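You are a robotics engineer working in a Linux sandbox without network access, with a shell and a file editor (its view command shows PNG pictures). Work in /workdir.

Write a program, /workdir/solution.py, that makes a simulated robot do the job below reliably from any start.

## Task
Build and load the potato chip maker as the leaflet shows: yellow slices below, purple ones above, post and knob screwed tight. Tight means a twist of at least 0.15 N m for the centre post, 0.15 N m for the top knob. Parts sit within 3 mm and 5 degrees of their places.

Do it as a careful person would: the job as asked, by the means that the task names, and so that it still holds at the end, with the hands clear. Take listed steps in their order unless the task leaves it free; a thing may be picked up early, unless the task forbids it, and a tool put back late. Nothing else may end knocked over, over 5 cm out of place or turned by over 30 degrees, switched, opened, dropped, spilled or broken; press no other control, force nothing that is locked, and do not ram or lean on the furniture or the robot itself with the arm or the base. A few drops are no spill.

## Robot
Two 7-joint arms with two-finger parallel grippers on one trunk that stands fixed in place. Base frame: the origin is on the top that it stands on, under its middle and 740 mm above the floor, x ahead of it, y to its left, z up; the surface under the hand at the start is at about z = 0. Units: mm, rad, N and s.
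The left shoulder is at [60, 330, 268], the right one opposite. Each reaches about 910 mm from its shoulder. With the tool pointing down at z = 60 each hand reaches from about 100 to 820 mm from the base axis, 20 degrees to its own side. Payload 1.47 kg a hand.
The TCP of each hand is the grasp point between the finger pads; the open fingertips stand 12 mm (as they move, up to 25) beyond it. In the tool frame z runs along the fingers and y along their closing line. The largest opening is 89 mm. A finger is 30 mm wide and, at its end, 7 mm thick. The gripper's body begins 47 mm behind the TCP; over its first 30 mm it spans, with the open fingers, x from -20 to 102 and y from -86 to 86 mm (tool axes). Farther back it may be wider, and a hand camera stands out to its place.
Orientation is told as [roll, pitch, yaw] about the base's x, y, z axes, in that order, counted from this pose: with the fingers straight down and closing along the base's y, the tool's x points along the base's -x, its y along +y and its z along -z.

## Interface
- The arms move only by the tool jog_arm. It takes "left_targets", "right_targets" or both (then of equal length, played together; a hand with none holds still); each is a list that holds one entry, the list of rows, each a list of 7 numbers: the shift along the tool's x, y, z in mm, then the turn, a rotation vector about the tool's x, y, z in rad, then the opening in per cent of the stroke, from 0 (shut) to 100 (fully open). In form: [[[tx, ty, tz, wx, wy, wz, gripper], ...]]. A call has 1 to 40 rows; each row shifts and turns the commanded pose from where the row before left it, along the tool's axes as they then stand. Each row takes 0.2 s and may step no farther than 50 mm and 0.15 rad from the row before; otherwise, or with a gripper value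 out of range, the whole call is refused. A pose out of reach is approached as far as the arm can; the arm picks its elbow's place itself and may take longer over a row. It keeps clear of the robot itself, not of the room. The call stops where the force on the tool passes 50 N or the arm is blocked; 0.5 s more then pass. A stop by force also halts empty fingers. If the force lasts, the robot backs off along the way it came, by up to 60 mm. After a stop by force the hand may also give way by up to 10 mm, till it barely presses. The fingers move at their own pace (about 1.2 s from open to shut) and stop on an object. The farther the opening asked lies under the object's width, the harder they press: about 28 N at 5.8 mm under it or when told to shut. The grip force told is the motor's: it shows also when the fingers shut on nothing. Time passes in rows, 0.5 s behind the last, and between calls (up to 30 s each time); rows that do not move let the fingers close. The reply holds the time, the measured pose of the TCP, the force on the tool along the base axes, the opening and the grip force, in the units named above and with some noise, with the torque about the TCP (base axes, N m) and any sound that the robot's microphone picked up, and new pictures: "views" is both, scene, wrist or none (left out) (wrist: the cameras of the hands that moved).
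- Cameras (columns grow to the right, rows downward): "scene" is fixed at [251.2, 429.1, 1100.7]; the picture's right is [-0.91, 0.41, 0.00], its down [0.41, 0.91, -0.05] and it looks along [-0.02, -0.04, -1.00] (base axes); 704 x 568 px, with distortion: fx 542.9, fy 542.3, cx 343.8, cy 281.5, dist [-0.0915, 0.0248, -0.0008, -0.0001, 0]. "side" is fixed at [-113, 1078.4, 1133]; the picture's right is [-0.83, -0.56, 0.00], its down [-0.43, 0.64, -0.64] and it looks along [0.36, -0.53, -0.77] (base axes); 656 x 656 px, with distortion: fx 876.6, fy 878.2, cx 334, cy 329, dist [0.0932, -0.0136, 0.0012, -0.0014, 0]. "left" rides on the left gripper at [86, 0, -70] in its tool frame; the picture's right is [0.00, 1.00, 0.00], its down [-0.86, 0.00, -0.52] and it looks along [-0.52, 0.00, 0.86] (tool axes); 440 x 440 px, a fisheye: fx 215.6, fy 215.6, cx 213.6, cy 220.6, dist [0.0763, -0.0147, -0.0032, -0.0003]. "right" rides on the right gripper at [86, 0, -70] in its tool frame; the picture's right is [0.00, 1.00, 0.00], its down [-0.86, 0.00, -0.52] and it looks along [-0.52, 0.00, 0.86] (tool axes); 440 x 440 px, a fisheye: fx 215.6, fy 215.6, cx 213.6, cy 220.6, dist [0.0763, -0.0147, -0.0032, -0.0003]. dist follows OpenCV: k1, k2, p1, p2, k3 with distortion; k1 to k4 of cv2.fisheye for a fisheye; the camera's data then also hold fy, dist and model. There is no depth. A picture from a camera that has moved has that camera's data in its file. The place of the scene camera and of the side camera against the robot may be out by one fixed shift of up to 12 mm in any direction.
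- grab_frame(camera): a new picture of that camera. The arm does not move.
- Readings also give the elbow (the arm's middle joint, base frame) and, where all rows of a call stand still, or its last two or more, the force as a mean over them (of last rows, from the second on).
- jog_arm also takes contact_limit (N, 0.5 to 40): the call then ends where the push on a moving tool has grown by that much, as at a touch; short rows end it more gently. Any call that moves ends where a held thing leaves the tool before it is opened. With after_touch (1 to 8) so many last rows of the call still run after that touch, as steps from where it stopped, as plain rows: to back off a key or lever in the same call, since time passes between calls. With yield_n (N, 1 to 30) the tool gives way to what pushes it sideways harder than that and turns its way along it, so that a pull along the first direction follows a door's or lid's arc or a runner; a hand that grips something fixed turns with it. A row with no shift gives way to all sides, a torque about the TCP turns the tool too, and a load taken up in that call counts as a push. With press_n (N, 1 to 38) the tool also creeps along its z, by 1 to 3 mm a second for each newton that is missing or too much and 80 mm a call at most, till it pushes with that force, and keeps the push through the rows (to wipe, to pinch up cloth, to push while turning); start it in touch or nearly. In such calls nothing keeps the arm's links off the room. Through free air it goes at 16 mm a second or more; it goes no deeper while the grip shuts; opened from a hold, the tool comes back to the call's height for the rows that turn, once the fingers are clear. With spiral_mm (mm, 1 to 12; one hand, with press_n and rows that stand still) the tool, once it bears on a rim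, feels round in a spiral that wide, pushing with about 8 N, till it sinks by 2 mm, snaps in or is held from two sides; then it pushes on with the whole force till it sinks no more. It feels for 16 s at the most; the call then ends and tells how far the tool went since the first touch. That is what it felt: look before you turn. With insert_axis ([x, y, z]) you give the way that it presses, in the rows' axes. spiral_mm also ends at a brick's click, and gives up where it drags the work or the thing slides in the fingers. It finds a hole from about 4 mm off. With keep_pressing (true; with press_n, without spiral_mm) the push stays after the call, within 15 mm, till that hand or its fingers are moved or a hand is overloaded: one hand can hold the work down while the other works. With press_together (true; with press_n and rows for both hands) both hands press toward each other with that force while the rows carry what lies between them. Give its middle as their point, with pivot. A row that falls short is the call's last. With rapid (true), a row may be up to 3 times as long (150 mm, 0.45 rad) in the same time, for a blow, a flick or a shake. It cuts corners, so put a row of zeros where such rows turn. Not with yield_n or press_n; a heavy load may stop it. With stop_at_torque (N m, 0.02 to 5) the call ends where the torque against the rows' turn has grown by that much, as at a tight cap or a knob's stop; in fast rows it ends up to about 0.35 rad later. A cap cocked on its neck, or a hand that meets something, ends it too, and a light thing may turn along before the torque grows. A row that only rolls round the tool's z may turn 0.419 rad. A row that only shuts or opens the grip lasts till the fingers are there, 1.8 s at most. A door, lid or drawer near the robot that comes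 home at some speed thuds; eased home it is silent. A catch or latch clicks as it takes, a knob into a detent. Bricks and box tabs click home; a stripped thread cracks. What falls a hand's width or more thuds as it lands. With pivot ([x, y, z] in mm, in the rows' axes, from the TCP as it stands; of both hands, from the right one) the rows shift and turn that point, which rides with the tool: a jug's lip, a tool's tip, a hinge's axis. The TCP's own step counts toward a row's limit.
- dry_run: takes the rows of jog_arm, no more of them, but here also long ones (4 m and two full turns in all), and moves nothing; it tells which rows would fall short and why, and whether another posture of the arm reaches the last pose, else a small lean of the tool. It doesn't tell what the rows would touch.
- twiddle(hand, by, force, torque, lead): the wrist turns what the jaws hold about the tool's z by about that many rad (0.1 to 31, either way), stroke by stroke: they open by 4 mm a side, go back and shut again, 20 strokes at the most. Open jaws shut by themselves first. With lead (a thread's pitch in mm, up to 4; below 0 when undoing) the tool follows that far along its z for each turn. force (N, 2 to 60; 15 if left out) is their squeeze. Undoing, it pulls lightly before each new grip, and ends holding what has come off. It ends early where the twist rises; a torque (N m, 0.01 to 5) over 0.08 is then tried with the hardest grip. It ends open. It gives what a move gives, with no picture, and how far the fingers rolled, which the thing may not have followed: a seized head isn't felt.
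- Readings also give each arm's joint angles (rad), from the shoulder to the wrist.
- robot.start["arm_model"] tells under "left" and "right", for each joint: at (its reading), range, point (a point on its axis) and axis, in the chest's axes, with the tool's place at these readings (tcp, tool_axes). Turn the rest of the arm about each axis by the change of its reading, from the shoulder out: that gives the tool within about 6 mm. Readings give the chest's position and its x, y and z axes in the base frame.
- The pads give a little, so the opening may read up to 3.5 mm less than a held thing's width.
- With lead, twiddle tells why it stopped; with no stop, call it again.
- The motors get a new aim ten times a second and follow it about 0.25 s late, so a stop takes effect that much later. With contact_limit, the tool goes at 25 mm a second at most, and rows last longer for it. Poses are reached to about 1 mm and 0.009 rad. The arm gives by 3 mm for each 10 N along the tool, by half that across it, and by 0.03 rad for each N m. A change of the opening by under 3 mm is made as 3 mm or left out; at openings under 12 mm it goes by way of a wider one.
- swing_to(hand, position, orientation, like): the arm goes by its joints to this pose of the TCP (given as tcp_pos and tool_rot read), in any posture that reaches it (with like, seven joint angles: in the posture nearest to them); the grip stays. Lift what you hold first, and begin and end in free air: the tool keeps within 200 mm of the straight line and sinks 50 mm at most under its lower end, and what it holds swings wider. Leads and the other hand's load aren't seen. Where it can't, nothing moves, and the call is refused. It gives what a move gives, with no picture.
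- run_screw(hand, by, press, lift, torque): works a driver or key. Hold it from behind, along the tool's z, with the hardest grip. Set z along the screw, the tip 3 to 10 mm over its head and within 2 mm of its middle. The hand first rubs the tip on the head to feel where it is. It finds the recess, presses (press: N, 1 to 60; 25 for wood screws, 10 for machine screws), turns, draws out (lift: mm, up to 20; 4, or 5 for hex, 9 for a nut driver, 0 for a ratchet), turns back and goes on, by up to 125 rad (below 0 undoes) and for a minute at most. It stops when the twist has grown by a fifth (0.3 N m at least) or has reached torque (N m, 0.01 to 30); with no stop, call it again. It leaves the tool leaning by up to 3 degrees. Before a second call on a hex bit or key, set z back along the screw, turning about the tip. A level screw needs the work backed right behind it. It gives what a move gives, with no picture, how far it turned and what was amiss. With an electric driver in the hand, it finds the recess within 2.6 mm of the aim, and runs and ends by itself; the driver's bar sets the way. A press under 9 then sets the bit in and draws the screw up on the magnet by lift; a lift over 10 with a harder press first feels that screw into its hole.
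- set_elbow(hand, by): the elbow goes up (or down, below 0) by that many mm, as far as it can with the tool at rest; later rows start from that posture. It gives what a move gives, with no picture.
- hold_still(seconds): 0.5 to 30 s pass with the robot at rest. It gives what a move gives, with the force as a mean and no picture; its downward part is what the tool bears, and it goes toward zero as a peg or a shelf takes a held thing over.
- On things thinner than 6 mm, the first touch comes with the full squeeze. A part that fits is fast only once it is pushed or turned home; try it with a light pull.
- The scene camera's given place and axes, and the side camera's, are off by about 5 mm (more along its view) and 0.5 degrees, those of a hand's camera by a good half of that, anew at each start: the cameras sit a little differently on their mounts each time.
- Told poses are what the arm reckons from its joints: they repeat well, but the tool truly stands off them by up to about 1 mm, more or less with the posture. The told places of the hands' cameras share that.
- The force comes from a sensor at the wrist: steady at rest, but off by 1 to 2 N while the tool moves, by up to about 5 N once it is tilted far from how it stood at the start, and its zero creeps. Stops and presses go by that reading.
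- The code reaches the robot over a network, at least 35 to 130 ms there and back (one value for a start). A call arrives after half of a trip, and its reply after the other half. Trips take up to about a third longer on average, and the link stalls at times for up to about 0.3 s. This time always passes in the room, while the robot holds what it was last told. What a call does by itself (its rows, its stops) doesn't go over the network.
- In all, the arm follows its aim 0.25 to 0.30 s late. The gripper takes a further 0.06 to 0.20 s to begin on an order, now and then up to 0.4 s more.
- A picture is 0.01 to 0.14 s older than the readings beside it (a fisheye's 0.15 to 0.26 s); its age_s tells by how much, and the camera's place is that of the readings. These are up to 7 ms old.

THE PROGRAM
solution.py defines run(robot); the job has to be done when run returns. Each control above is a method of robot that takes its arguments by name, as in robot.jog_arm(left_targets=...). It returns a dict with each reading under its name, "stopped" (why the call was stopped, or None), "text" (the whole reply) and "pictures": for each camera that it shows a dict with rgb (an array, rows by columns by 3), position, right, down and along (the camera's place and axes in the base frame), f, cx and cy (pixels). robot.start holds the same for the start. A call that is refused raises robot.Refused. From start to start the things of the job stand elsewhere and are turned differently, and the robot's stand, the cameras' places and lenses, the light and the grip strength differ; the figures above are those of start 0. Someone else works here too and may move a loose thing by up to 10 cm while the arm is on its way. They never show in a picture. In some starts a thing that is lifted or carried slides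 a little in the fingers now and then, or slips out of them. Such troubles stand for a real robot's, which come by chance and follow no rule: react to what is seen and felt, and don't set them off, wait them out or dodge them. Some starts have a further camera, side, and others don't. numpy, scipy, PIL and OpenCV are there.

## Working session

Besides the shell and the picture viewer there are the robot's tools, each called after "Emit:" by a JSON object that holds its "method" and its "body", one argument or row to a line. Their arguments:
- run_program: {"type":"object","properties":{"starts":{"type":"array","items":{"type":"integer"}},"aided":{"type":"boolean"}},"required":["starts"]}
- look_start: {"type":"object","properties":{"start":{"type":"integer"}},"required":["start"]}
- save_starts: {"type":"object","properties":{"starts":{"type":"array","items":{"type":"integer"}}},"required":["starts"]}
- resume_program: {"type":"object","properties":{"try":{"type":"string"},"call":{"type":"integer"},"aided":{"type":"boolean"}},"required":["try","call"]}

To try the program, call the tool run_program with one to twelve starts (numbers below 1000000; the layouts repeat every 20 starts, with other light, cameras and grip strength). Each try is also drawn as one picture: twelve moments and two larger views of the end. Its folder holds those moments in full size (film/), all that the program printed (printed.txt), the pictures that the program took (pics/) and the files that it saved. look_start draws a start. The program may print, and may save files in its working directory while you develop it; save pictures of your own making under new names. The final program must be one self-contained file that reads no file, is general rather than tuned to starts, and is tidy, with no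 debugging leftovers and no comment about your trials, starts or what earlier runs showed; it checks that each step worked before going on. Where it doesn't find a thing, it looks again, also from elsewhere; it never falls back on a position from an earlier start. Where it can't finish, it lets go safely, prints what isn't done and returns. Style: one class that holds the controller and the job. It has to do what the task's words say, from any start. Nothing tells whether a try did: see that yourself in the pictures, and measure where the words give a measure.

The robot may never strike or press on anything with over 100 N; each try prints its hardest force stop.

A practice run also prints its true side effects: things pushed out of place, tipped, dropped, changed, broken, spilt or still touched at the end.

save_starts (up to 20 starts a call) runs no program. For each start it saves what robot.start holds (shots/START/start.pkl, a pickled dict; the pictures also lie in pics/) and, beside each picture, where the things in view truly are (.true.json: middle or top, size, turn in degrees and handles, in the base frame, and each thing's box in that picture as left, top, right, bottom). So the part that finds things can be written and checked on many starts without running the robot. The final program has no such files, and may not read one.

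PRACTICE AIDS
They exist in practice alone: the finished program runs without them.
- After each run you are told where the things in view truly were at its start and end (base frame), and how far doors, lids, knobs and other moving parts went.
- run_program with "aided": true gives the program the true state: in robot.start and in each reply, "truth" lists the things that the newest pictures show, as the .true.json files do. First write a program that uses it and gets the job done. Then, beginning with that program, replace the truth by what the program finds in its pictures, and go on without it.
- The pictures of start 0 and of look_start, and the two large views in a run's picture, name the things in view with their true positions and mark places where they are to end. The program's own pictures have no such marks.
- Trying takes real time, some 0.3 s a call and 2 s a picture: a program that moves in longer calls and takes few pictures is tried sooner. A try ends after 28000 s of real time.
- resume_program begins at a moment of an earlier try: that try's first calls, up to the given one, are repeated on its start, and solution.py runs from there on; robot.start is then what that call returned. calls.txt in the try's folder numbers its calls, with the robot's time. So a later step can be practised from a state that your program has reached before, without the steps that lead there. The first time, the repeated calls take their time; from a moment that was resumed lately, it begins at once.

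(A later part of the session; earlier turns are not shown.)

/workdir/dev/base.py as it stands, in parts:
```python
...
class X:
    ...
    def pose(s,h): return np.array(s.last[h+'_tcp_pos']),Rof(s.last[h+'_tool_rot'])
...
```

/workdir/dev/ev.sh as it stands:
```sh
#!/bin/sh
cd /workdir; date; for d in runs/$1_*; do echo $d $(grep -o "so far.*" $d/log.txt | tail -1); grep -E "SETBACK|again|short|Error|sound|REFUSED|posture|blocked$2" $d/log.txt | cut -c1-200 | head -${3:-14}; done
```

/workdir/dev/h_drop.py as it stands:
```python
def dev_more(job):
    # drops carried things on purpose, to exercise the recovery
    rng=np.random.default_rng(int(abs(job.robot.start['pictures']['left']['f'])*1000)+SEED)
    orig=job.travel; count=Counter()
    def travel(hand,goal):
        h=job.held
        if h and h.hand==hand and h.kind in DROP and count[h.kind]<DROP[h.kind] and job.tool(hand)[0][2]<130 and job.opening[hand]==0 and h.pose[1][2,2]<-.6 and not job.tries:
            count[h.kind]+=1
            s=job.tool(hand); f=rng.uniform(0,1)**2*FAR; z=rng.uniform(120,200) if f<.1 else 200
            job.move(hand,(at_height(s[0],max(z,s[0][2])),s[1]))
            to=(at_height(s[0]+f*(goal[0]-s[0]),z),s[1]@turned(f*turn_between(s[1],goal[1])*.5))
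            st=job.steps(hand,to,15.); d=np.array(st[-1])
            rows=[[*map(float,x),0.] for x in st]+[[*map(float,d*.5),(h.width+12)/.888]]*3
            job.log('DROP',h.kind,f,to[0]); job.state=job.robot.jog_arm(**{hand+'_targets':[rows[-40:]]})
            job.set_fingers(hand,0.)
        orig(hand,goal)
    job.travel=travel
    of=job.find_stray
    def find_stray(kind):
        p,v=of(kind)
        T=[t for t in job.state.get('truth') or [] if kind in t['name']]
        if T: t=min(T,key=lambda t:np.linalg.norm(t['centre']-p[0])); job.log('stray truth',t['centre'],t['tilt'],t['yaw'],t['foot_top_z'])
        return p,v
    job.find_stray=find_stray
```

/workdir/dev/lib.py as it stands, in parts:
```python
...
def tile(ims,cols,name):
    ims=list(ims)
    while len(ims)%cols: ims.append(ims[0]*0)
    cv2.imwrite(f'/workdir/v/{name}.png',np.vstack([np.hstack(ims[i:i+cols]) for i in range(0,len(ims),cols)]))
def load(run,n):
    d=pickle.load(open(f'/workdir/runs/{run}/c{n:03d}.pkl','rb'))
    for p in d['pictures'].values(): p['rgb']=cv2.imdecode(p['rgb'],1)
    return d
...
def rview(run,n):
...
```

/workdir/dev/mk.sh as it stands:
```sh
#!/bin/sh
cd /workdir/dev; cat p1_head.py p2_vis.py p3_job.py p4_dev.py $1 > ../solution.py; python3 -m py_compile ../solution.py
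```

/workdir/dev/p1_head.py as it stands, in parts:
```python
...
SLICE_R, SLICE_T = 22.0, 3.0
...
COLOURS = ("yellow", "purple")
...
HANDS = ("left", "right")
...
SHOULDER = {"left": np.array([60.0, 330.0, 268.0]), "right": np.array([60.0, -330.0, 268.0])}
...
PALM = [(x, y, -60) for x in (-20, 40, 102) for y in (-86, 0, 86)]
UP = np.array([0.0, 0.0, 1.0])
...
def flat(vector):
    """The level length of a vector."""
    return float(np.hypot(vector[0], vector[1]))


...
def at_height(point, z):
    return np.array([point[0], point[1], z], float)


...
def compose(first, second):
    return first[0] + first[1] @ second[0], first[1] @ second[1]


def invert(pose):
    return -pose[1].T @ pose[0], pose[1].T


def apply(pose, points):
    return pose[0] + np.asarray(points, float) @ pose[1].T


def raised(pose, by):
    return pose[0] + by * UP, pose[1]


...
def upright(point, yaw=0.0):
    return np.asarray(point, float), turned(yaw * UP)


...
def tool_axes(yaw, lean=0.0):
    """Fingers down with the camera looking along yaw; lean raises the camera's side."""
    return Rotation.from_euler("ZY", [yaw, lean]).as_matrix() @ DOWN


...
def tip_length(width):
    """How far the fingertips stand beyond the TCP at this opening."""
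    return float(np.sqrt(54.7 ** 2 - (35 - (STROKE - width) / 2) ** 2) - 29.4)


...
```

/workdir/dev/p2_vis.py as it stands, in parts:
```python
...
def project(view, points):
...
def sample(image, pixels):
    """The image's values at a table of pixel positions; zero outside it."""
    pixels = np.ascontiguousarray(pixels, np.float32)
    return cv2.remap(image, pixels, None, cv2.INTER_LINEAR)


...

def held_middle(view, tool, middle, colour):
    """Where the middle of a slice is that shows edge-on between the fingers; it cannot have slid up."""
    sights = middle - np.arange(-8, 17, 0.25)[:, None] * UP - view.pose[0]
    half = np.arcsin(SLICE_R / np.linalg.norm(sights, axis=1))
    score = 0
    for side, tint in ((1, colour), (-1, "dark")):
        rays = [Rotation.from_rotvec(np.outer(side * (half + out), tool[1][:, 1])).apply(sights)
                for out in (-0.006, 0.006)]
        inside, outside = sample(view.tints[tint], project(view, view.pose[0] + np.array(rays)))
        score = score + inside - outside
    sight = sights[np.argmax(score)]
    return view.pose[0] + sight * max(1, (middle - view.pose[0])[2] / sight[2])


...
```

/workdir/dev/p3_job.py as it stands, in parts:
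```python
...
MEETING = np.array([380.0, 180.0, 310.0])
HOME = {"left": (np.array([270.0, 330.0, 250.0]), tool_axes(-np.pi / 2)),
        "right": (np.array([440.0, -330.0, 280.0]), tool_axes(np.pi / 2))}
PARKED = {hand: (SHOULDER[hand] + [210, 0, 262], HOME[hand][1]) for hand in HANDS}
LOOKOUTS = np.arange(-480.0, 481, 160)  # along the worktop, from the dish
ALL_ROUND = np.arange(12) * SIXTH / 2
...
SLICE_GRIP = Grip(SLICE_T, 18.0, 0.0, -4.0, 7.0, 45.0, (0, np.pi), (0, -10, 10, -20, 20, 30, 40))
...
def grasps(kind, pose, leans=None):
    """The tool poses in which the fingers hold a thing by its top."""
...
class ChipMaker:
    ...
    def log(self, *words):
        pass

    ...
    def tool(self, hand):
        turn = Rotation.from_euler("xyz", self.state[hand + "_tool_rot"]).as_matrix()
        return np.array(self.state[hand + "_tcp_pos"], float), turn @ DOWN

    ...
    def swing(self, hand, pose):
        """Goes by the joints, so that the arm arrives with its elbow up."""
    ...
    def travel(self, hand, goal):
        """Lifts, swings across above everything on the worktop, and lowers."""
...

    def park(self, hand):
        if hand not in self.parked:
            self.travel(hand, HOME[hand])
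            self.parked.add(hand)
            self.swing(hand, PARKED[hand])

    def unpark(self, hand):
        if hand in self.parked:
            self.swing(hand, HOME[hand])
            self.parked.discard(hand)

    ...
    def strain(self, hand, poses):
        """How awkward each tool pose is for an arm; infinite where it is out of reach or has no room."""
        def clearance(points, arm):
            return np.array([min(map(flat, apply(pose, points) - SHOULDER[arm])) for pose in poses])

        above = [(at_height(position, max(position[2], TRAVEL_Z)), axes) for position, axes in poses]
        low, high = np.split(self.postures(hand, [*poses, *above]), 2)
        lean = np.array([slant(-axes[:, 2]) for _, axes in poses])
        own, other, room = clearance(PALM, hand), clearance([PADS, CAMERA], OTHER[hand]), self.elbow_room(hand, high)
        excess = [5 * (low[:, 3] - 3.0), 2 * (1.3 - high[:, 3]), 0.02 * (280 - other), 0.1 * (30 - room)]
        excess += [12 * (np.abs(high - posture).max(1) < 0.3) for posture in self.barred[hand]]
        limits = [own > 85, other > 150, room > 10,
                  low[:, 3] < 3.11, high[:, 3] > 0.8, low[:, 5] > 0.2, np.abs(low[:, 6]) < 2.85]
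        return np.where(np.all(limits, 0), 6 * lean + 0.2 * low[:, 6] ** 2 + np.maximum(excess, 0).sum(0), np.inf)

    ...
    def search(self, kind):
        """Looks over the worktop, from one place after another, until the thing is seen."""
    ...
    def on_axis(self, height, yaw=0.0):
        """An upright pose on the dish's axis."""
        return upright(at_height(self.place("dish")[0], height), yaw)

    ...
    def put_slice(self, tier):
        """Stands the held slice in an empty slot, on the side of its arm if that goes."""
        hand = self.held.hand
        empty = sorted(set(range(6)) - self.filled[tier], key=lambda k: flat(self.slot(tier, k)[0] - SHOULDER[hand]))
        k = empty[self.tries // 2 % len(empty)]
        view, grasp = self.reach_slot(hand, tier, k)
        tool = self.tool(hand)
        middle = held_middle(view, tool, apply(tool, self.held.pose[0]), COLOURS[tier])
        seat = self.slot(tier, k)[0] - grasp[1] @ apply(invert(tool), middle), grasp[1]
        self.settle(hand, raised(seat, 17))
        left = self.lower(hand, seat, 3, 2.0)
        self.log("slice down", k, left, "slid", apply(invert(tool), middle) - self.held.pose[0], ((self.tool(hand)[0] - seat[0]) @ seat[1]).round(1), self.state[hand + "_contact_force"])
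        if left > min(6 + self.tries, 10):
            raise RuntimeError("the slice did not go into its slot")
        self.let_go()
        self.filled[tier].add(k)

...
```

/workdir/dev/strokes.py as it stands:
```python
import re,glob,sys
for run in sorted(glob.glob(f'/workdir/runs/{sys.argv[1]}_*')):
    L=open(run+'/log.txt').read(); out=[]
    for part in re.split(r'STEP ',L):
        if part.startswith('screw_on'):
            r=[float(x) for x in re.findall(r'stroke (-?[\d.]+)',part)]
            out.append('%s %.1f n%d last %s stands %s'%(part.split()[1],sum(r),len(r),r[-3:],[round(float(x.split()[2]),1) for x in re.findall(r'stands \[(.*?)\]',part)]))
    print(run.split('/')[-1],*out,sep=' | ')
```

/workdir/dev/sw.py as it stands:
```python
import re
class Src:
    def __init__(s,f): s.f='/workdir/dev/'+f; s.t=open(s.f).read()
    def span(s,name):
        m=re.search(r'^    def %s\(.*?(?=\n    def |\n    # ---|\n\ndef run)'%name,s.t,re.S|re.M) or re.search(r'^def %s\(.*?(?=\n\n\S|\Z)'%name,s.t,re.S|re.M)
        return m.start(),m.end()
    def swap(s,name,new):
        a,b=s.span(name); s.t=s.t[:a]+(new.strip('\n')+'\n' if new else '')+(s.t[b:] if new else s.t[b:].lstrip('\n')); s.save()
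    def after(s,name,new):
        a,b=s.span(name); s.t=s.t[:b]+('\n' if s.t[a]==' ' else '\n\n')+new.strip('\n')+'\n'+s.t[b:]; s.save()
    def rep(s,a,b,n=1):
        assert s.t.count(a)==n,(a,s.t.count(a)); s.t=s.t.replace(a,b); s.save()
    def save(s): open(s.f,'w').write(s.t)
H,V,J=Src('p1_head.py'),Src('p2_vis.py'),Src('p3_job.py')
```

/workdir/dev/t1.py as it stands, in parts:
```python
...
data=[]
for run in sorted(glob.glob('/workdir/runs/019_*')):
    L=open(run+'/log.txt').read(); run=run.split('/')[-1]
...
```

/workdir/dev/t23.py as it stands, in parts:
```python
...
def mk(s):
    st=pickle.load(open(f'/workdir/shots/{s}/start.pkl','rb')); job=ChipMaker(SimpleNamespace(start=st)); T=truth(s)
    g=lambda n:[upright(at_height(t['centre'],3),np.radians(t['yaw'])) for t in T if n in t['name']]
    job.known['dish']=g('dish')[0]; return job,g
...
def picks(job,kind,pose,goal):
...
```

```bash
cd /workdir/dev; ./ev.sh 029 "|stray|righting" 12; python3 strokes.py 029
```

```text
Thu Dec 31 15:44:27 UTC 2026
runs/029_start210
runs/029_start211
[139 209.7] SETBACK the place is out of reach
[147 220.0] SETBACK the place is out of reach
[153 227.6] SETBACK the place is out of reach
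[159 236.8] SETBACK the place is out of reach
[165 244.2] SETBACK the place is out of reach
[171 251.7] SETBACK the place is out of reach
[177 259.4] SETBACK the place is out of reach
runs/029_start212
[441 730.2] SETBACK the slice did not go into its slot
[447 737.7] SETBACK the slice did not go into its slot
[473 776.1] SETBACK the slice did not go into its slot
runs/029_start213
runs/029_start214
[18 33.3] SETBACK the ring slipped out of the fingers
[26 46.3] stray ring [ 260.  -411.9    0. ] [(array([ 236.1, -413.1,    4.3]), 0, 1.0, 0.73), (array([ 385.4, -321.2,    4.5]), 1, 0.96, 0.71)]
runs/029_start215
runs/029_start216
[4 8.4]   swing_to {'stopped': 'stopped (right hand): the arm was blocked; the commanded pose is now the measured one'}
[4 8.4] SETBACK stopped (right hand): the arm was blocked; the commanded pose is now the measured one
runs/029_start217
[170 253.3] again post []
[170 253.3] SETBACK the post is not where it was
[262 409.0] righting 0 4
[281 435.1] righting 0 5
[507 793.6] SETBACK the purple slice slipped out of the fingers
[521 817.9] stray purple [389.6 192.    0. ] [(array([384. , 206.5,  36.9]), 87, 1.0, np.float32(0.56))]
runs/029_start218
runs/029_start219
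[263 408.3] SETBACK the upper ring has turned on its stud
runs/029_start221
runs/029_start222
[492 796.8] SETBACK the place is out of reach
[497 804.2] SETBACK the place is out of reach
[501 810.9] SETBACK the place is out of reach
[505 817.8] SETBACK the place is out of reach
[509 824.9] SETBACK the place is out of reach
[513 831.6] SETBACK the place is out of reach
[517 837.0] SETBACK the place is out of reach
029_start210 | post 19.0 n8 last [1.98, 1.28, 0.02] stands [36.3, 28.4] | knob 37.8 n14 last [1.97, 1.2, 0.02] stands [110.7, 104.3]
029_start211
029_start212 | post 19.0 n8 last [1.98, 1.26, 0.02] stands [36.5, 28.2] | knob 38.3 n14 last [1.98, 1.46, 0.23] stands [110.1, 104.0]
029_start213 | post 19.0 n8 last [1.97, 1.26, 0.01] stands [37.3, 28.5] | knob 37.8 n14 last [1.98, 1.16, 0.04] stands [110.4, 104.0]
029_start214 | post 19.0 n8 last [1.98, 1.27, 0.01] stands [36.1, 28.0] | knob 37.8 n14 last [1.98, 1.18, 0.01] stands [110.2, 103.5]
029_start215 | post 19.0 n8 last [1.97, 1.24, 0.01] stands [37.2, 28.3] | knob 38.0 n14 last [1.98, 1.34, 0.14] stands [111.3, 103.9]
029_start216 | post 19.0 n8 last [1.98, 1.27, 0.0] stands [35.7, 27.4] | knob 38.0 n14 last [1.97, 1.47, 0.02] stands [109.4, 102.7]
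029_start217 | post 0.0 n0 last [] stands [] | post 19.0 n8 last [1.97, 1.28, 0.02] stands [35.5, 27.7] | knob 38.1 n14 last [1.98, 1.55, 0.03] stands [109.5, 103.6]
029_start218 | post 19.0 n8 last [1.97, 1.27, 0.02] stands [35.9, 28.4] | knob 37.8 n14 last [1.98, 1.15, 0.04] stands [110.7, 104.1]
029_start219 | post 19.0 n8 last [1.98, 1.25, 0.04] stands [37.1, 28.9] | knob 37.7 n14 last [1.98, 1.12, 0.03] stands [111.8, 105.0]
029_start221 | post 19.0 n8 last [1.98, 1.25, 0.02] stands [36.4, 27.7] | knob 37.9 n14 last [1.98, 1.23, 0.06] stands [109.3, 103.0]
029_start222 | post 19.0 n8 last [1.98, 1.24, 0.01] stands [35.2, 27.1] | knob 37.8 n14 last [1.97, 1.2, 0.02] stands [108.9, 103.2]
```

```bash
cd /workdir/runs; head -12 029_start216/log.txt | cut -c1-200; head -8 029_start216/calls.txt; head -6 029_start215/calls.txt; ls 029_start216/film; ls -d *_start{16,36,56}; cd ../dev; python3 - <<'EOF'
from lib import *
for r in ('029_start216','029_start215'):
  for f in sorted(glob.glob(f'/workdir/runs/{r}/c*.pkl'))[1:4]:
    d=pickle.load(open(f,'rb')); print(f[-8:],d['right_joint angles'],d['right_tcp_pos'],d['right_elbow'])
EOF
```

```text
[0 0] STEP calibrate left
[1 0.8] calibrate left 0.98
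[1 0.8] STEP calibrate right
[2 1.7] calibrate right 1.0
[2 1.7] STEP put_ring 0
[4 8.4]   swing_to {'stopped': 'stopped (right hand): the arm was blocked; the commanded pose is now the measured one'}
[4 8.4] SETBACK stopped (right hand): the arm was blocked; the commanded pose is now the measured one
[4 8.4] STEP put_ring 0
[6 12.4] search dish [(array([285. , 307.7,  -1. ]), 1.0, 0.93)]
[6 12.4] search ring [(array([ 164.3, -131.8,    3.1]), 0.92, 0.95), (array([312.9, -36.3,   3.6]), 1.0, 0.91)]
[6 12.4] search post [(array([ 332.5, -165.7,    3. ]), 1.0, 0.99)]
[9 19.3] confirm ring [ 167.  -129.8    4.4] -28.4 0.85 0.87
1 0.8 s jog_arm
2 1.7 s jog_arm
3 7.0 s swing_to
4 8.4 s swing_to
5 11.6 s swing_to
6 12.4 s jog_arm
7 16.1 s swing_to
8 18.6 s jog_arm
1 0.8 s jog_arm
2 1.7 s jog_arm
3 7.0 s swing_to
4 8.8 s swing_to
5 11.9 s swing_to
6 12.7 s jog_arm
00_0s.png
01_39s.png
02_65s.png
03_100s.png
04_139s.png
05_198s.png
06_249s.png
07_353s.png
08_489s.png
09_635s.png
10_708s.png
11_787s.png
018_start36
019_start56
022_start56
023_start56
024_start56
026_start56
c002.pkl [0.534, 0.157, 0.176, 1.55, -0.028, 1.436, -2.431] [462.8, 3.7, 333.4] [138.9, -273.0, 549.0]
c006.pkl [-0.038, -0.466, 0.028, 1.986, 0.009, 1.642, 1.557] [384.3, -330.5, 399.5] [-25.1, -324.9, 553.1]
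c009.pkl [-0.038, -0.466, 0.028, 1.986, 0.009, 1.642, 1.557] [384.3, -330.5, 399.5] [-25.1, -324.9, 553.1]
c002.pkl [0.744, 0.335, 0.082, 1.463, -0.028, 1.346, -2.314] [455.0, 85.0, 279.9] [164.0, -228.0, 527.9]
c006.pkl [-0.042, -0.609, 0.019, 1.658, 0.014, 2.093, 1.553] [269.8, -329.5, 529.8] [-64.9, -323.9, 538.0]
c009.pkl [-0.042, -0.609, 0.019, 1.658, 0.014, 2.093, 1.553] [269.8, -329.5, 529.8] [-64.9, -323.9, 538.0]ls: cannot access '*_start16': No such file or directory
```

View /workdir/runs/029_start216/film.png

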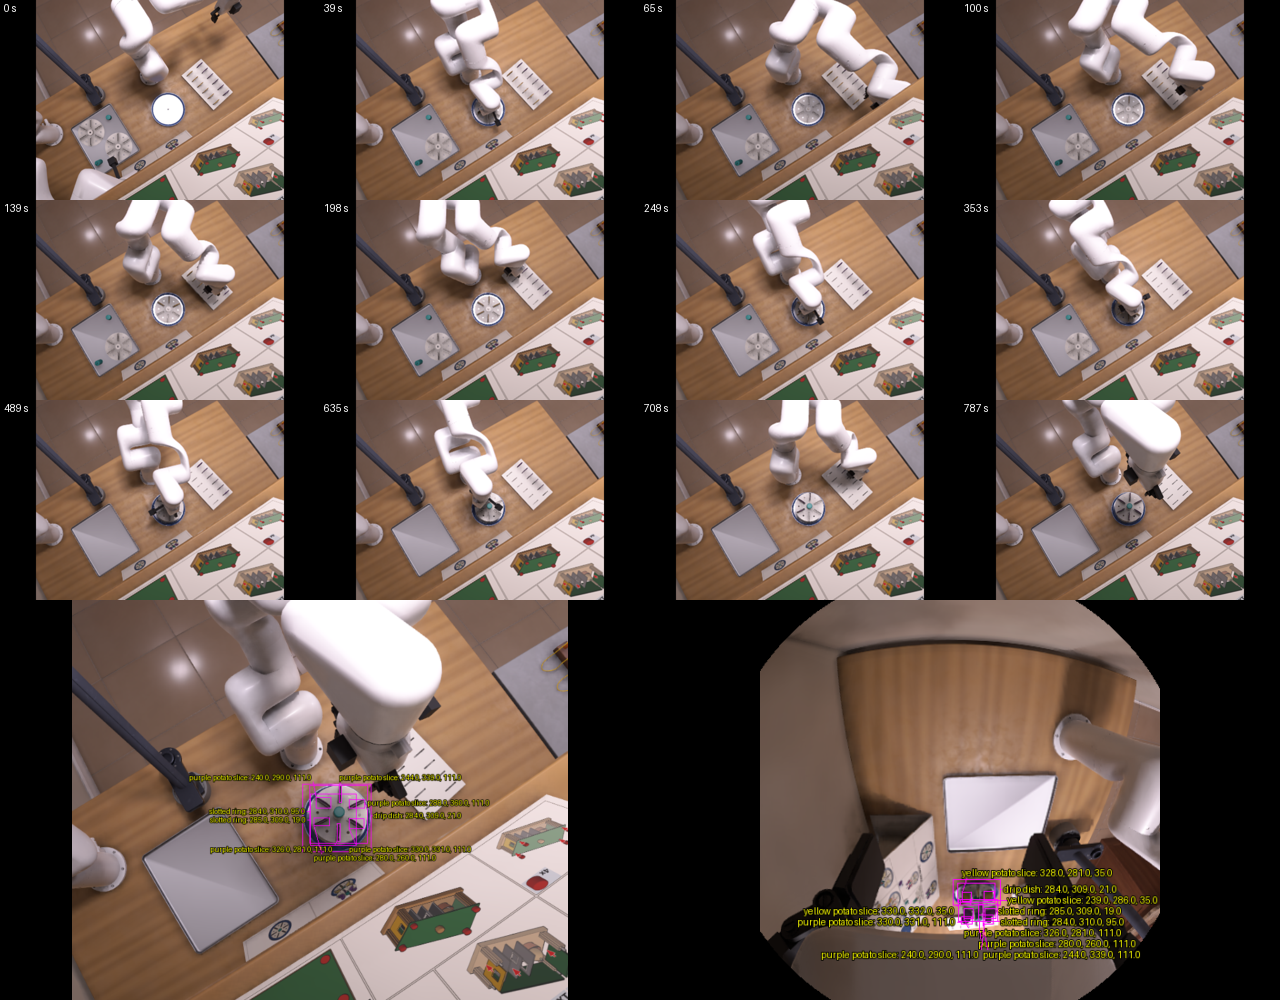

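```bash
cd /workdir/dev; cat > _e.py <<'EOF'
from sw import *
J.rep('''HOME = {"left": (np.array([270.0, 330.0, 250.0]), tool_axes(-np.pi / 2)),
        "right": (np.array([440.0, -330.0, 280.0]), tool_axes(np.pi / 2))}
PARKED = {hand: (SHOULDER[hand] + [210, 0, 262], HOME[hand][1]) for hand in HANDS}
''','''HOME = {"left": (np.array([270.0, 330.0, 250.0]), tool_axes(-np.pi / 2)),
        "right": (np.array([440.0, -330.0, 270.0]), tool_axes(np.pi / 2))}
TUCKED = {hand: (np.array([270.0, SHOULDER[hand][1], 280.0]), HOME[hand][1]) for hand in HANDS}
''')
J.swap('park','''
    def park(self, hand):
        """Draws an arm back from under the shelf, and lifts it out of the other one's way."""
        if hand not in self.parked:
            self.travel(hand, HOME[hand])
            self.swing(hand, TUCKED[hand])
            self.parked.add(hand)
            self.swing(hand, raised(TUCKED[hand], 250))
''')
J.rep('''            self.swing(hand, HOME[hand])
            self.parked.discard(hand)''','''            self.swing(hand, TUCKED[hand])
            self.swing(hand, HOME[hand])
            self.parked.discard(hand)''')
J.rep('''        excess = [5 * (low[:, 3] - 3.0), 2 * (1.3 - high[:, 3]), 0.02 * (280 - other), 0.1 * (30 - room)]
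        excess += [12 * (np.abs(high - posture).max(1) < 0.3) for posture in self.barred[hand]]
        limits = [own > 85, other > 150, room > 10,
                  low[:, 3] < 3.11, high[:, 3] > 0.8, low[:, 5] > 0.2, np.abs(low[:, 6]) < 2.85]
''','''        excess = [5 * (low[:, 3] - 3.0), 2 * (1.3 - high[:, 3]), (85 - own) / 5, (280 - other) / 50, (30 - room) / 10]
        excess += [12 * (np.abs(high - posture).max(1) < 0.3) for posture in self.barred[hand]]
        limits = [other > 150, room > 10, low[:, 3] < 3.11, high[:, 3] > 0.8, low[:, 5] > 0.2, np.abs(low[:, 6]) < 2.85]
''')
EOF
python3 _e.py; cat > t25.py <<'EOF'
from t23 import *
for s in range(20):
    job,g=mk(s); o=[]
    for p in sorted(g('slice'),key=lambda p:flat(p[0]-SHOULDER['left']))[:3]:
        p=(at_height(p[0],28),p[1]); G=grasps('yellow',p); c=job.strain('left',G); i=np.argmin(c)
        o.append('r%d c%.1f l%d o%d'%(flat(p[0]-SHOULDER['left']),c[i],SLICE_GRIP.leans[i//2],min(map(flat,apply(G[i],PALM)-SHOULDER['left']))))
    post=g('post')[0]; knob=compose(post,upright([172,177,0]))
    print(s,*o,picks(job,'knob',upright(knob[0]),job.on_axis(104)),sep=' | ')
EOF
python3 t25.py; cd ../runs; awk '{n=substr($1,2)+0} n>=425 && n<=482' 029_start212/log.txt | grep -v "jog_arm" | cut -c1-170; awk '{n=substr($1,2)+0} n>=160 && n<=182' 029_start217/log.txt | cut -c1-170
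```

```text
0 | r291 c0.1 l0 o242 | r315 c0.1 l0 o255 | r343 c0.1 l0 o276 | l 0.4 l0 o215 / l 0.0 l0 o283
1 | r351 c0.0 l0 o323 | r362 c0.0 l0 o325 | r379 c0.0 l0 o332 | l 0.4 l0 o280 / l 0.0 l0 o348
2 | r151 c8.2 l30 o68 | r177 c2.2 l-20 o124 | r194 c2.7 l-20 o110 | r 2.1 l20 o127 w237 / r 2.1 l20 o154 w284
3 | r316 c0.0 l0 o284 | r331 c0.0 l0 o287 | r351 c0.1 l0 o298 | l 1.0 l0 o244 / l 0.1 l0 o304
4 | r166 c2.5 l-20 o109 | r206 c1.5 l-10 o129 | r216 c1.1 l-10 o166 | l 2.2 l0 o550 / l 1.6 l0 o610
5 | r214 c1.1 l-10 o191 | r235 c0.4 l0 o181 | r262 c0.1 l0 o197 | r 0.4 l0 o215 w60 / r 0.0 l0 o283 w60
6 | r217 c1.1 l-10 o172 | r248 c0.2 l0 o177 | r281 c0.2 l0 o203 | r 1.7 l14 o93 w504 / r 1.5 l14 o171 w557
7 | r150 c10.7 l30 o54 | r192 c2.3 l-20 o119 | r196 c1.4 l-10 o144 | r 1.6 l14 o104 w338 / r 1.5 l14 o183 w401
8 | r185 c4.5 l30 o101 | r195 c2.3 l-20 o124 | r229 c0.8 l0 o143 | l 2.7 l0 o498 / l 2.1 l0 o559
9 | r229 c0.5 l0 o173 | r257 c0.1 l0 o190 | r288 c0.2 l0 o214 | l 0.5 l0 o409 / l 0.0 l0 o474
10 | r301 c0.0 l0 o262 | r320 c0.1 l0 o270 | r344 c0.1 l0 o284 | l 0.4 l0 o185 / l 0.0 l0 o253
11 | r165 c5.6 l30 o81 | r179 c2.4 l-20 o113 | r209 c2.5 l-20 o124 | l 2.7 l0 o543 / l 2.4 l0 o596
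12 | r293 c0.1 l0 o242 | r317 c0.1 l0 o256 | r346 c0.1 l0 o277 | l 0.5 l0 o364 / l 0.0 l0 o430
13 | r175 c4.8 l30 o90 | r192 c2.2 l-20 o126 | r219 c1.8 l-10 o133 | l 1.8 l0 o435 / l 1.3 l0 o494
14 | r178 c4.6 l30 o91 | r183 c2.5 l-20 o110 | r222 c0.9 l0 o134 | l 2.8 l0 o534 / l 2.2 l0 o595
15 | r332 c0.0 l0 o287 | r352 c0.1 l0 o297 | r377 c0.1 l0 o315 | l 0.4 l0 o227 / l 0.0 l0 o295
16 | r225 c0.6 l0 o163 | r256 c0.1 l0 o184 | r290 c0.1 l0 o239 | l 0.4 l0 o253 / l 0.0 l0 o310
17 | r201 c1.8 l-10 o118 | r234 c0.5 l0 o155 | r245 c0.5 l0 o157 | r 1.6 l14 o112 w624 / r 1.5 l14 o188 w535
18 | r184 c4.6 l30 o100 | r195 c2.2 l-20 o125 | r228 c0.9 l0 o141 | l 2.3 l0 o538 / l 1.7 l0 o598
19 | r277 c0.1 l0 o208 | r309 c0.2 l0 o234 | r339 c0.1 l0 o280 | l 0.5 l0 o354 / l 0.1 l0 o418
[427 711.1] confirm rack [345.4 595.5   0.1] 83.8 0.73 0.7
[427 711.1] slice purple [ 1.3 -0.2 -0. ] 1.0 0.82
[432 717.4] grab purple left miss [-0.1 -0.1 -0.1] [-0.677, 0.264, -0.023, 2.257, 0.014, 0.623, 0.752]
[433 719.0] width 2.4 24.8 [-0.3, 0.1, 0.1]
[438 725.5] see ring 1 [328.5 285.   86.2] 80.4 1.0 0.81
[441 730.2] lower 6.59 0.0 [-0.1   0.12 -6.59]
[441 730.2] slice down 2 6.59 slid [-7.41  0.24  0.01] [-0.1  0.1 -6.6] [0.0, 0.3, 0.2]
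[441 730.2] SETBACK the slice did not go into its slot
[442 731.7] STEP load 1
[444 733.5] see ring 1 [328.4 285.1  86.3] 80.4 1.0 0.83
[447 737.7] lower 9.99 0.0 [ 0.16  0.57 -9.99]
[447 737.7] slice down 2 9.99 slid [-7.41  0.24  0.01] [  0.2   0.6 -10. ] [-0.2, 0.2, 0.3]
[447 737.7] SETBACK the slice did not go into its slot
[448 739.4] STEP load 1
[451 744.2] see ring 1 [329.1 284.5  86.2] 80.5 0.6 0.88
[454 748.5] lower 7.99 0.1 [ 0.4  -0.16 -7.89]
[454 748.5] slice down 3 7.89 slid [-4.97  0.16  0.01] [ 0.4 -0.2 -7.9] [0.0, 0.7, 0.3]
[459 757.1] confirm rack [345.6 595.5   0.3] 83.9 0.8 0.79
[459 757.1] slice purple [ 1.4 -0.2 -0.1] 1.0 0.85
[464 763.5] grab purple left miss [ 0.4 -1.1 -0.6] [-0.714, 0.19, -0.056, 2.367, 0.019, 0.588, 0.674]
[465 765.2] width 2.4 24.6 [-0.2, 0.2, 0.0]
[470 771.5] see ring 1 [328.3 285.   86.2] 80.4 1.0 0.8
[473 776.1] lower 6.15 0.1 [ 0.28  0.21 -6.05]
[473 776.1] slice down 2 6.05 slid [-7.45  0.26  0.05] [ 0.3  0.2 -6.1] [0.1, 0.0, 0.0]
[473 776.1] SETBACK the slice did not go into its slot
[474 777.6] STEP load 1
[476 779.4] see ring 1 [328.4 285.2  86.3] 80.5 1.0 0.75
[479 784.1] lower 5.52 -0.1 [ 0.33  0.26 -5.62]
[479 784.1] slice down 2 5.62 slid [-6.57  0.2  -0.01] [ 0.3  0.3 -5.6] [-0.1, 0.0, 0.1]
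[170 253.3] confirm post [ 195.3 -465.1    3.7] 0.0 1.0 0.49
[170 253.3] again post []
[170 253.3] SETBACK the post is not where it was
[171 254.7] STEP screw_on post
[174 258.7] search ring [(array([ 362.7, -484. ,    3.7]), 1.0, 0.7)]
[174 258.7] search post [(array([ 392.2, -612.9,    3. ]), 1.0, 0.98)]
[181 269.9] confirm post [ 393.3 -613.8    4.5] 0.0 1.0 0.93
```

```bash
cd /workdir/dev; cat > t26.py <<'EOF'
from lib import *
import re
A=[];ims=[]
for run in sorted(glob.glob('/workdir/runs/02[89]_*')+glob.glob('/workdir/runs/019_*')):
    L=open(run+'/log.txt').read().splitlines(); last=None
    for l in L:
        if 'see ring' in l: last=int(l[1:].split()[0]); tier=int(l.split()[4])
        m=re.search(r'slice down (\d) (\S+) slid \[(.*?)\]',l)
        if m:
            s=np.array(m[3].split(),float); A.append((run.split('/')[-1],last,tier,float(m[2]),*s))
X=np.array([a[2:] for a in A])
for t in (0,1): print(t,len(X[X[:,0]==t]),np.percentile(X[X[:,0]==t][:,[1,2,4]],[1,5,25,50,75,95,99],axis=0).T)
for a in A:
    if abs(a[4])>2.6 or a[3]>3 or a[6]>2.5:
        print(a)
        v=rview(a[0],a[1]); im=cv2.resize(np.clip(v.rgb[110:300,175:255,::-1]*1.3,0,255).astype(np.uint8),None,fx=2,fy=2,interpolation=cv2.INTER_CUBIC); cv2.putText(im,'%s %.1f %.1f'%(a[0][-3:],a[4],a[6]),(2,12),0,.45,(0,255,0)); ims.append(im)
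tile(ims[:16],8,'slid')
EOF
python3 t26.py | sed 's/np.float64//g'
```

```text
0 167 [[-0.75 -0.6  -0.2   0.1   0.35  1.39  4.85]
 [-4.34 -1.96 -0.41  0.    0.    0.    0.06]
 [-0.    0.    0.    0.03  0.5   4.35  5.84]]
1 158 [[-0.74 -0.55 -0.1   0.2   0.68  5.25  8.79]
 [-7.41 -5.34 -1.29 -0.32  0.    0.    0.  ]
 [-0.02 -0.01  0.    0.    0.25  0.79  2.82]]
('019_start51', 60, 0, -0.6, (-0.01), (0.01), (5.0))
('019_start51', 154, 0, 4.1, (-0.66), (-0.0), (-0.0))
('019_start51', 532, 1, 3.51, (-5.25), (-0.04), (0.0))
('019_start51', 550, 1, 3.43, (-4.55), (-0.03), (-0.03))
('019_start51', 570, 1, 1.75, (-4.35), (-0.01), (-0.03))
('019_start53', 410, 1, 4.29, (-5.88), (-0.23), (0.01))
('019_start54', 100, 0, -0.3, (-0.02), (0.02), (5.0))
('019_start54', 560, 1, 3.57, (-2.97), (-0.09), (0.01))
('019_start56', 133, 0, -0.05, (0.01), (0.01), (5.75))
('019_start56', 572, 1, 5.81, (-6.51), (-0.17), (-0.01))
('019_start59', 149, 0, 0.7, (0.02), (-0.01), (4.0))
('028_start200', 81, 0, 0.2, (0.01), (0.0), (4.5))
('028_start201', 512, 1, 10.2, (0.0), (-0.0), (-0.0))
('028_start203', 453, 1, 3.3, (-5.04), (0.03), (0.0))
('028_start203', 473, 1, 0.98, (-3.67), (-0.01), (0.02))
('028_start203', 510, 1, 3.79, (-5.11), (-0.02), (0.01))
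('028_start206', 467, 1, 0.79, (-4.04), (-0.06), (0.01))
('028_start206', 524, 1, 4.61, (-5.9), (-0.07), (0.01))
('028_start208', 475, 1, 1.9, (-3.81), (-0.02), (-0.0))
('028_start208', 535, 1, 2.05, (-3.35), (-0.03), (-0.01))
('029_start210', 439, 1, 3.3, (-4.24), (0.01), (0.0))
('029_start212', 46, 0, 3.49, (-4.56), (0.13), (0.02))
('029_start212', 63, 0, 4.78, (-6.16), (0.18), (0.02))
('029_start212', 80, 0, -0.2, (-3.81), (0.13), (0.0))
('029_start212', 121, 0, 1.6, (-3.31), (0.1), (-0.0))
('029_start212', 143, 0, 5.7, (-4.22), (0.12), (0.01))
('029_start212', 416, 1, 3.52, (-4.46), (0.12), (-0.02))
('029_start212', 438, 1, 6.59, (-7.41), (0.24), (0.01))
('029_start212', 444, 1, 9.99, (-7.41), (0.24), (0.01))
('029_start212', 451, 1, 7.89, (-4.97), (0.16), (0.01))
('029_start212', 470, 1, 6.05, (-7.45), (0.26), (0.05))
('029_start212', 476, 1, 5.62, (-6.57), (0.2), (-0.01))
('029_start212', 492, 1, 3.81, (-4.95), (0.17), (-0.01))
('029_start212', 511, 1, 5.69, (-5.92), (0.2), (0.01))
('029_start212', 528, 1, 3.21, (-4.7), (0.15), (-0.0))
('029_start213', 53, 0, 4.5, (-4.17), (-0.18), (-0.0))
('029_start213', 109, 0, 3.17, (-3.81), (-0.16), (0.03))
('029_start213', 440, 1, 3.68, (-4.46), (-0.19), (0.02))
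('029_start213', 463, 1, 2.89, (-4.61), (-0.2), (0.01))
('029_start213', 481, 1, 3.8, (-4.89), (-0.21), (-0.0))
('029_start213', 500, 1, 1.6, (-3.05), (-0.14), (0.0))
('029_start213', 519, 1, 1.88, (-3.58), (-0.16), (0.02))
('029_start213', 539, 1, 1.87, (-3.29), (-0.15), (-0.0))
('029_start214', 74, 0, 0.45, (0.02), (0.01), (4.75))
('029_start214', 93, 0, -0.6, (-0.0), (-0.0), (7.5))
('029_start214', 147, 0, 0.3, (-0.01), (0.01), (5.0))
('029_start214', 460, 1, 0.95, (-0.02), (0.01), (3.25))
('029_start216', 68, 0, 3.69, (-0.3), (-0.0), (0.05))
('029_start216', 88, 0, 0.4, (-0.01), (-0.02), (3.5))
('029_start216', 123, 0, 5.0, (-0.01), (0.02), (6.0))
('029_start217', 535, 1, 0.47, (-0.01), (0.02), (4.5))
('029_start217', 570, 1, 1.92, (-3.78), (-0.02), (-0.02))
('029_start218', 51, 0, -0.65, (-0.02), (0.02), (5.25))
('029_start218', 484, 1, 5.19, (-2.28), (0.05), (0.01))
('029_start219', 146, 0, 0.09, (-2.89), (0.13), (0.01))
('029_start219', 532, 1, 1.88, (-4.12), (0.17), (0.02))
```

View /workdir/v/slid.png

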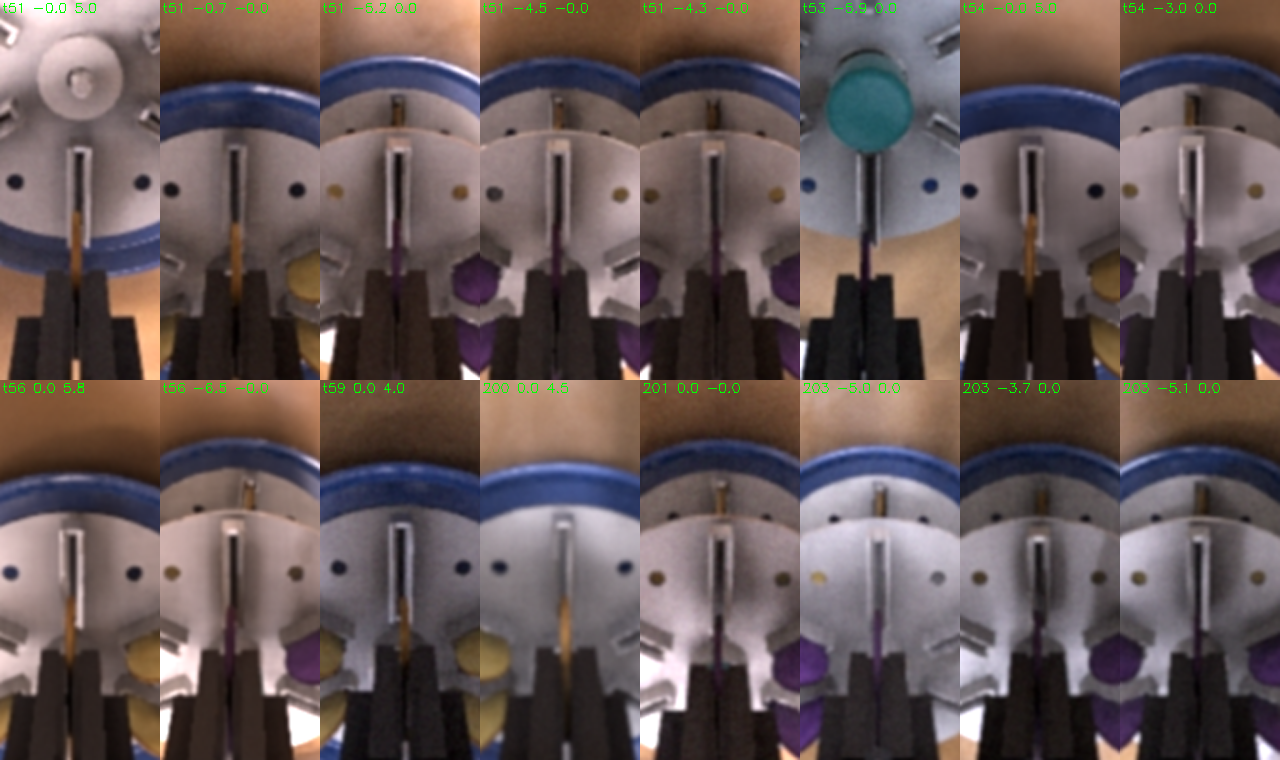

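```bash
cd /workdir/dev; cat > _e.py <<'EOF'
from sw import *
V.swap('held_middle','''
def held_middle(view, tool, middle, colour):
    """Where the middle of a slice is that shows edge-on between the fingers, and may have slid down."""
    sights = middle - np.arange(-1.5, 12, 0.25)[:, None] * UP - view.pose[0]
    half = np.arcsin(SLICE_R / np.linalg.norm(sights, axis=1))
    score = 0
    for side, tint in ((1, colour), (-1, "dark")):
        rays = [Rotation.from_rotvec(np.outer(side * (half + out), tool[1][:, 1])).apply(sights)
                for out in (-0.006, 0.006)]
        inside, outside = sample(view.tints[tint], project(view, view.pose[0] + np.array(rays)))
        score = score + inside - outside
    return view.pose[0] + sights[np.argmax(score)]
''')
EOF
python3 _e.py; cat > t27.py <<'EOF'
exec(open('t26.py').read().split('X=np')[0])
o=[]
for a in A:
    v=rview(a[0],a[1]); m=np.array([0,0,4+tip_length(3)]); new=(apply(invert(v.tool),held_middle(v,v.tool,apply(v.tool,m),COLOURS[a[2]]))-m)[2]
    o.append(new)
    if new>1.5 and abs(new-a[6])>1: print(a[:4],round(a[4],1),round(a[6],1),'new',round(new,1))
print(np.histogram(o,[-2,-1,0,1,2,3,4,6,8,12]))
EOF
python3 t27.py;  cd ../runs; awk '{n=substr($1,2)+0} n>=505 && n<=526' 028_start201/log.txt | grep -v "jog_arm\|swing_to" | cut -c1-170
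```

```text
('019_start54', 560, 1, 3.57) -3.0 0.0 new 3.5
('019_start59', 149, 0, 0.7) 0.0 4.0 new 2.5
('019_start60', 454, 1, -0.4) 0.0 1.5 new 3.0
('028_start206', 524, 1, 4.61) -5.9 0.0 new 4.5
('029_start212', 438, 1, 6.59) -7.4 0.0 new 5.5
('029_start212', 444, 1, 9.99) -7.4 0.0 new 3.0
('029_start212', 451, 1, 7.89) -5.0 0.0 new 3.7
('029_start212', 511, 1, 5.69) -5.9 0.0 new 2.0
('029_start217', 535, 1, 0.47) -0.0 4.5 new 3.5
('029_start218', 484, 1, 5.19) -2.3 0.0 new 4.7
('029_start219', 532, 1, 1.88) -4.1 0.0 new 4.2
(array([ 42, 131, 110,  18,   6,   5,  12,   1,   0]), array([-2, -1,  0,  1,  2,  3,  4,  6,  8, 12]))
[506 768.3] grab purple left miss [ 0.   0.4 -0.1] [-0.899, 0.234, -0.068, 2.302, 0.026, 0.606, 0.333]
[507 769.9] width 2.4 24.5 [-0.5, 0.1, -0.1]
[512 776.5] see ring 1 [348.3 353.4  86. ] 37.5 0.67 0.76
[518 782.7] lower 10.9 0.7 [ -0.35  -0.44 -10.2 ]
[518 782.7] slice down 4 10.2 slid [ 0. -0. -0.] [ -0.4  -0.4 -10.2] [-0.3, 0.2, -0.2]
[518 782.7] SETBACK the slice did not go into its slot
[519 784.1] STEP load 1
[521 785.9] see ring 1 [348.  353.1  86.1] 37.8 0.66 0.74
[524 790.1] slice down 4 -0.2 slid [ 0.  0. -0.] [-0.1  0.3  0.2] [-0.3, 0.2, -0.1]
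```

```bash
cd /workdir/dev; sed -i "s/int(abs(job.robot.start\['pictures'\]\['left'\]\['f'\])\*1000)/int(job.robot.start['right_tcp_pos'][2]*10)/" h_drop.py; (cat h_drop.py; cat <<'EOF'
SEED=1;FAR=0.7;DROP={'ring':1,'post':1,'knob':1,'purple':2}
def dev_hook(job): dev_more(job)
EOF
) > _h.py; ./mk.sh _h.py
```

```text
(no output)
```

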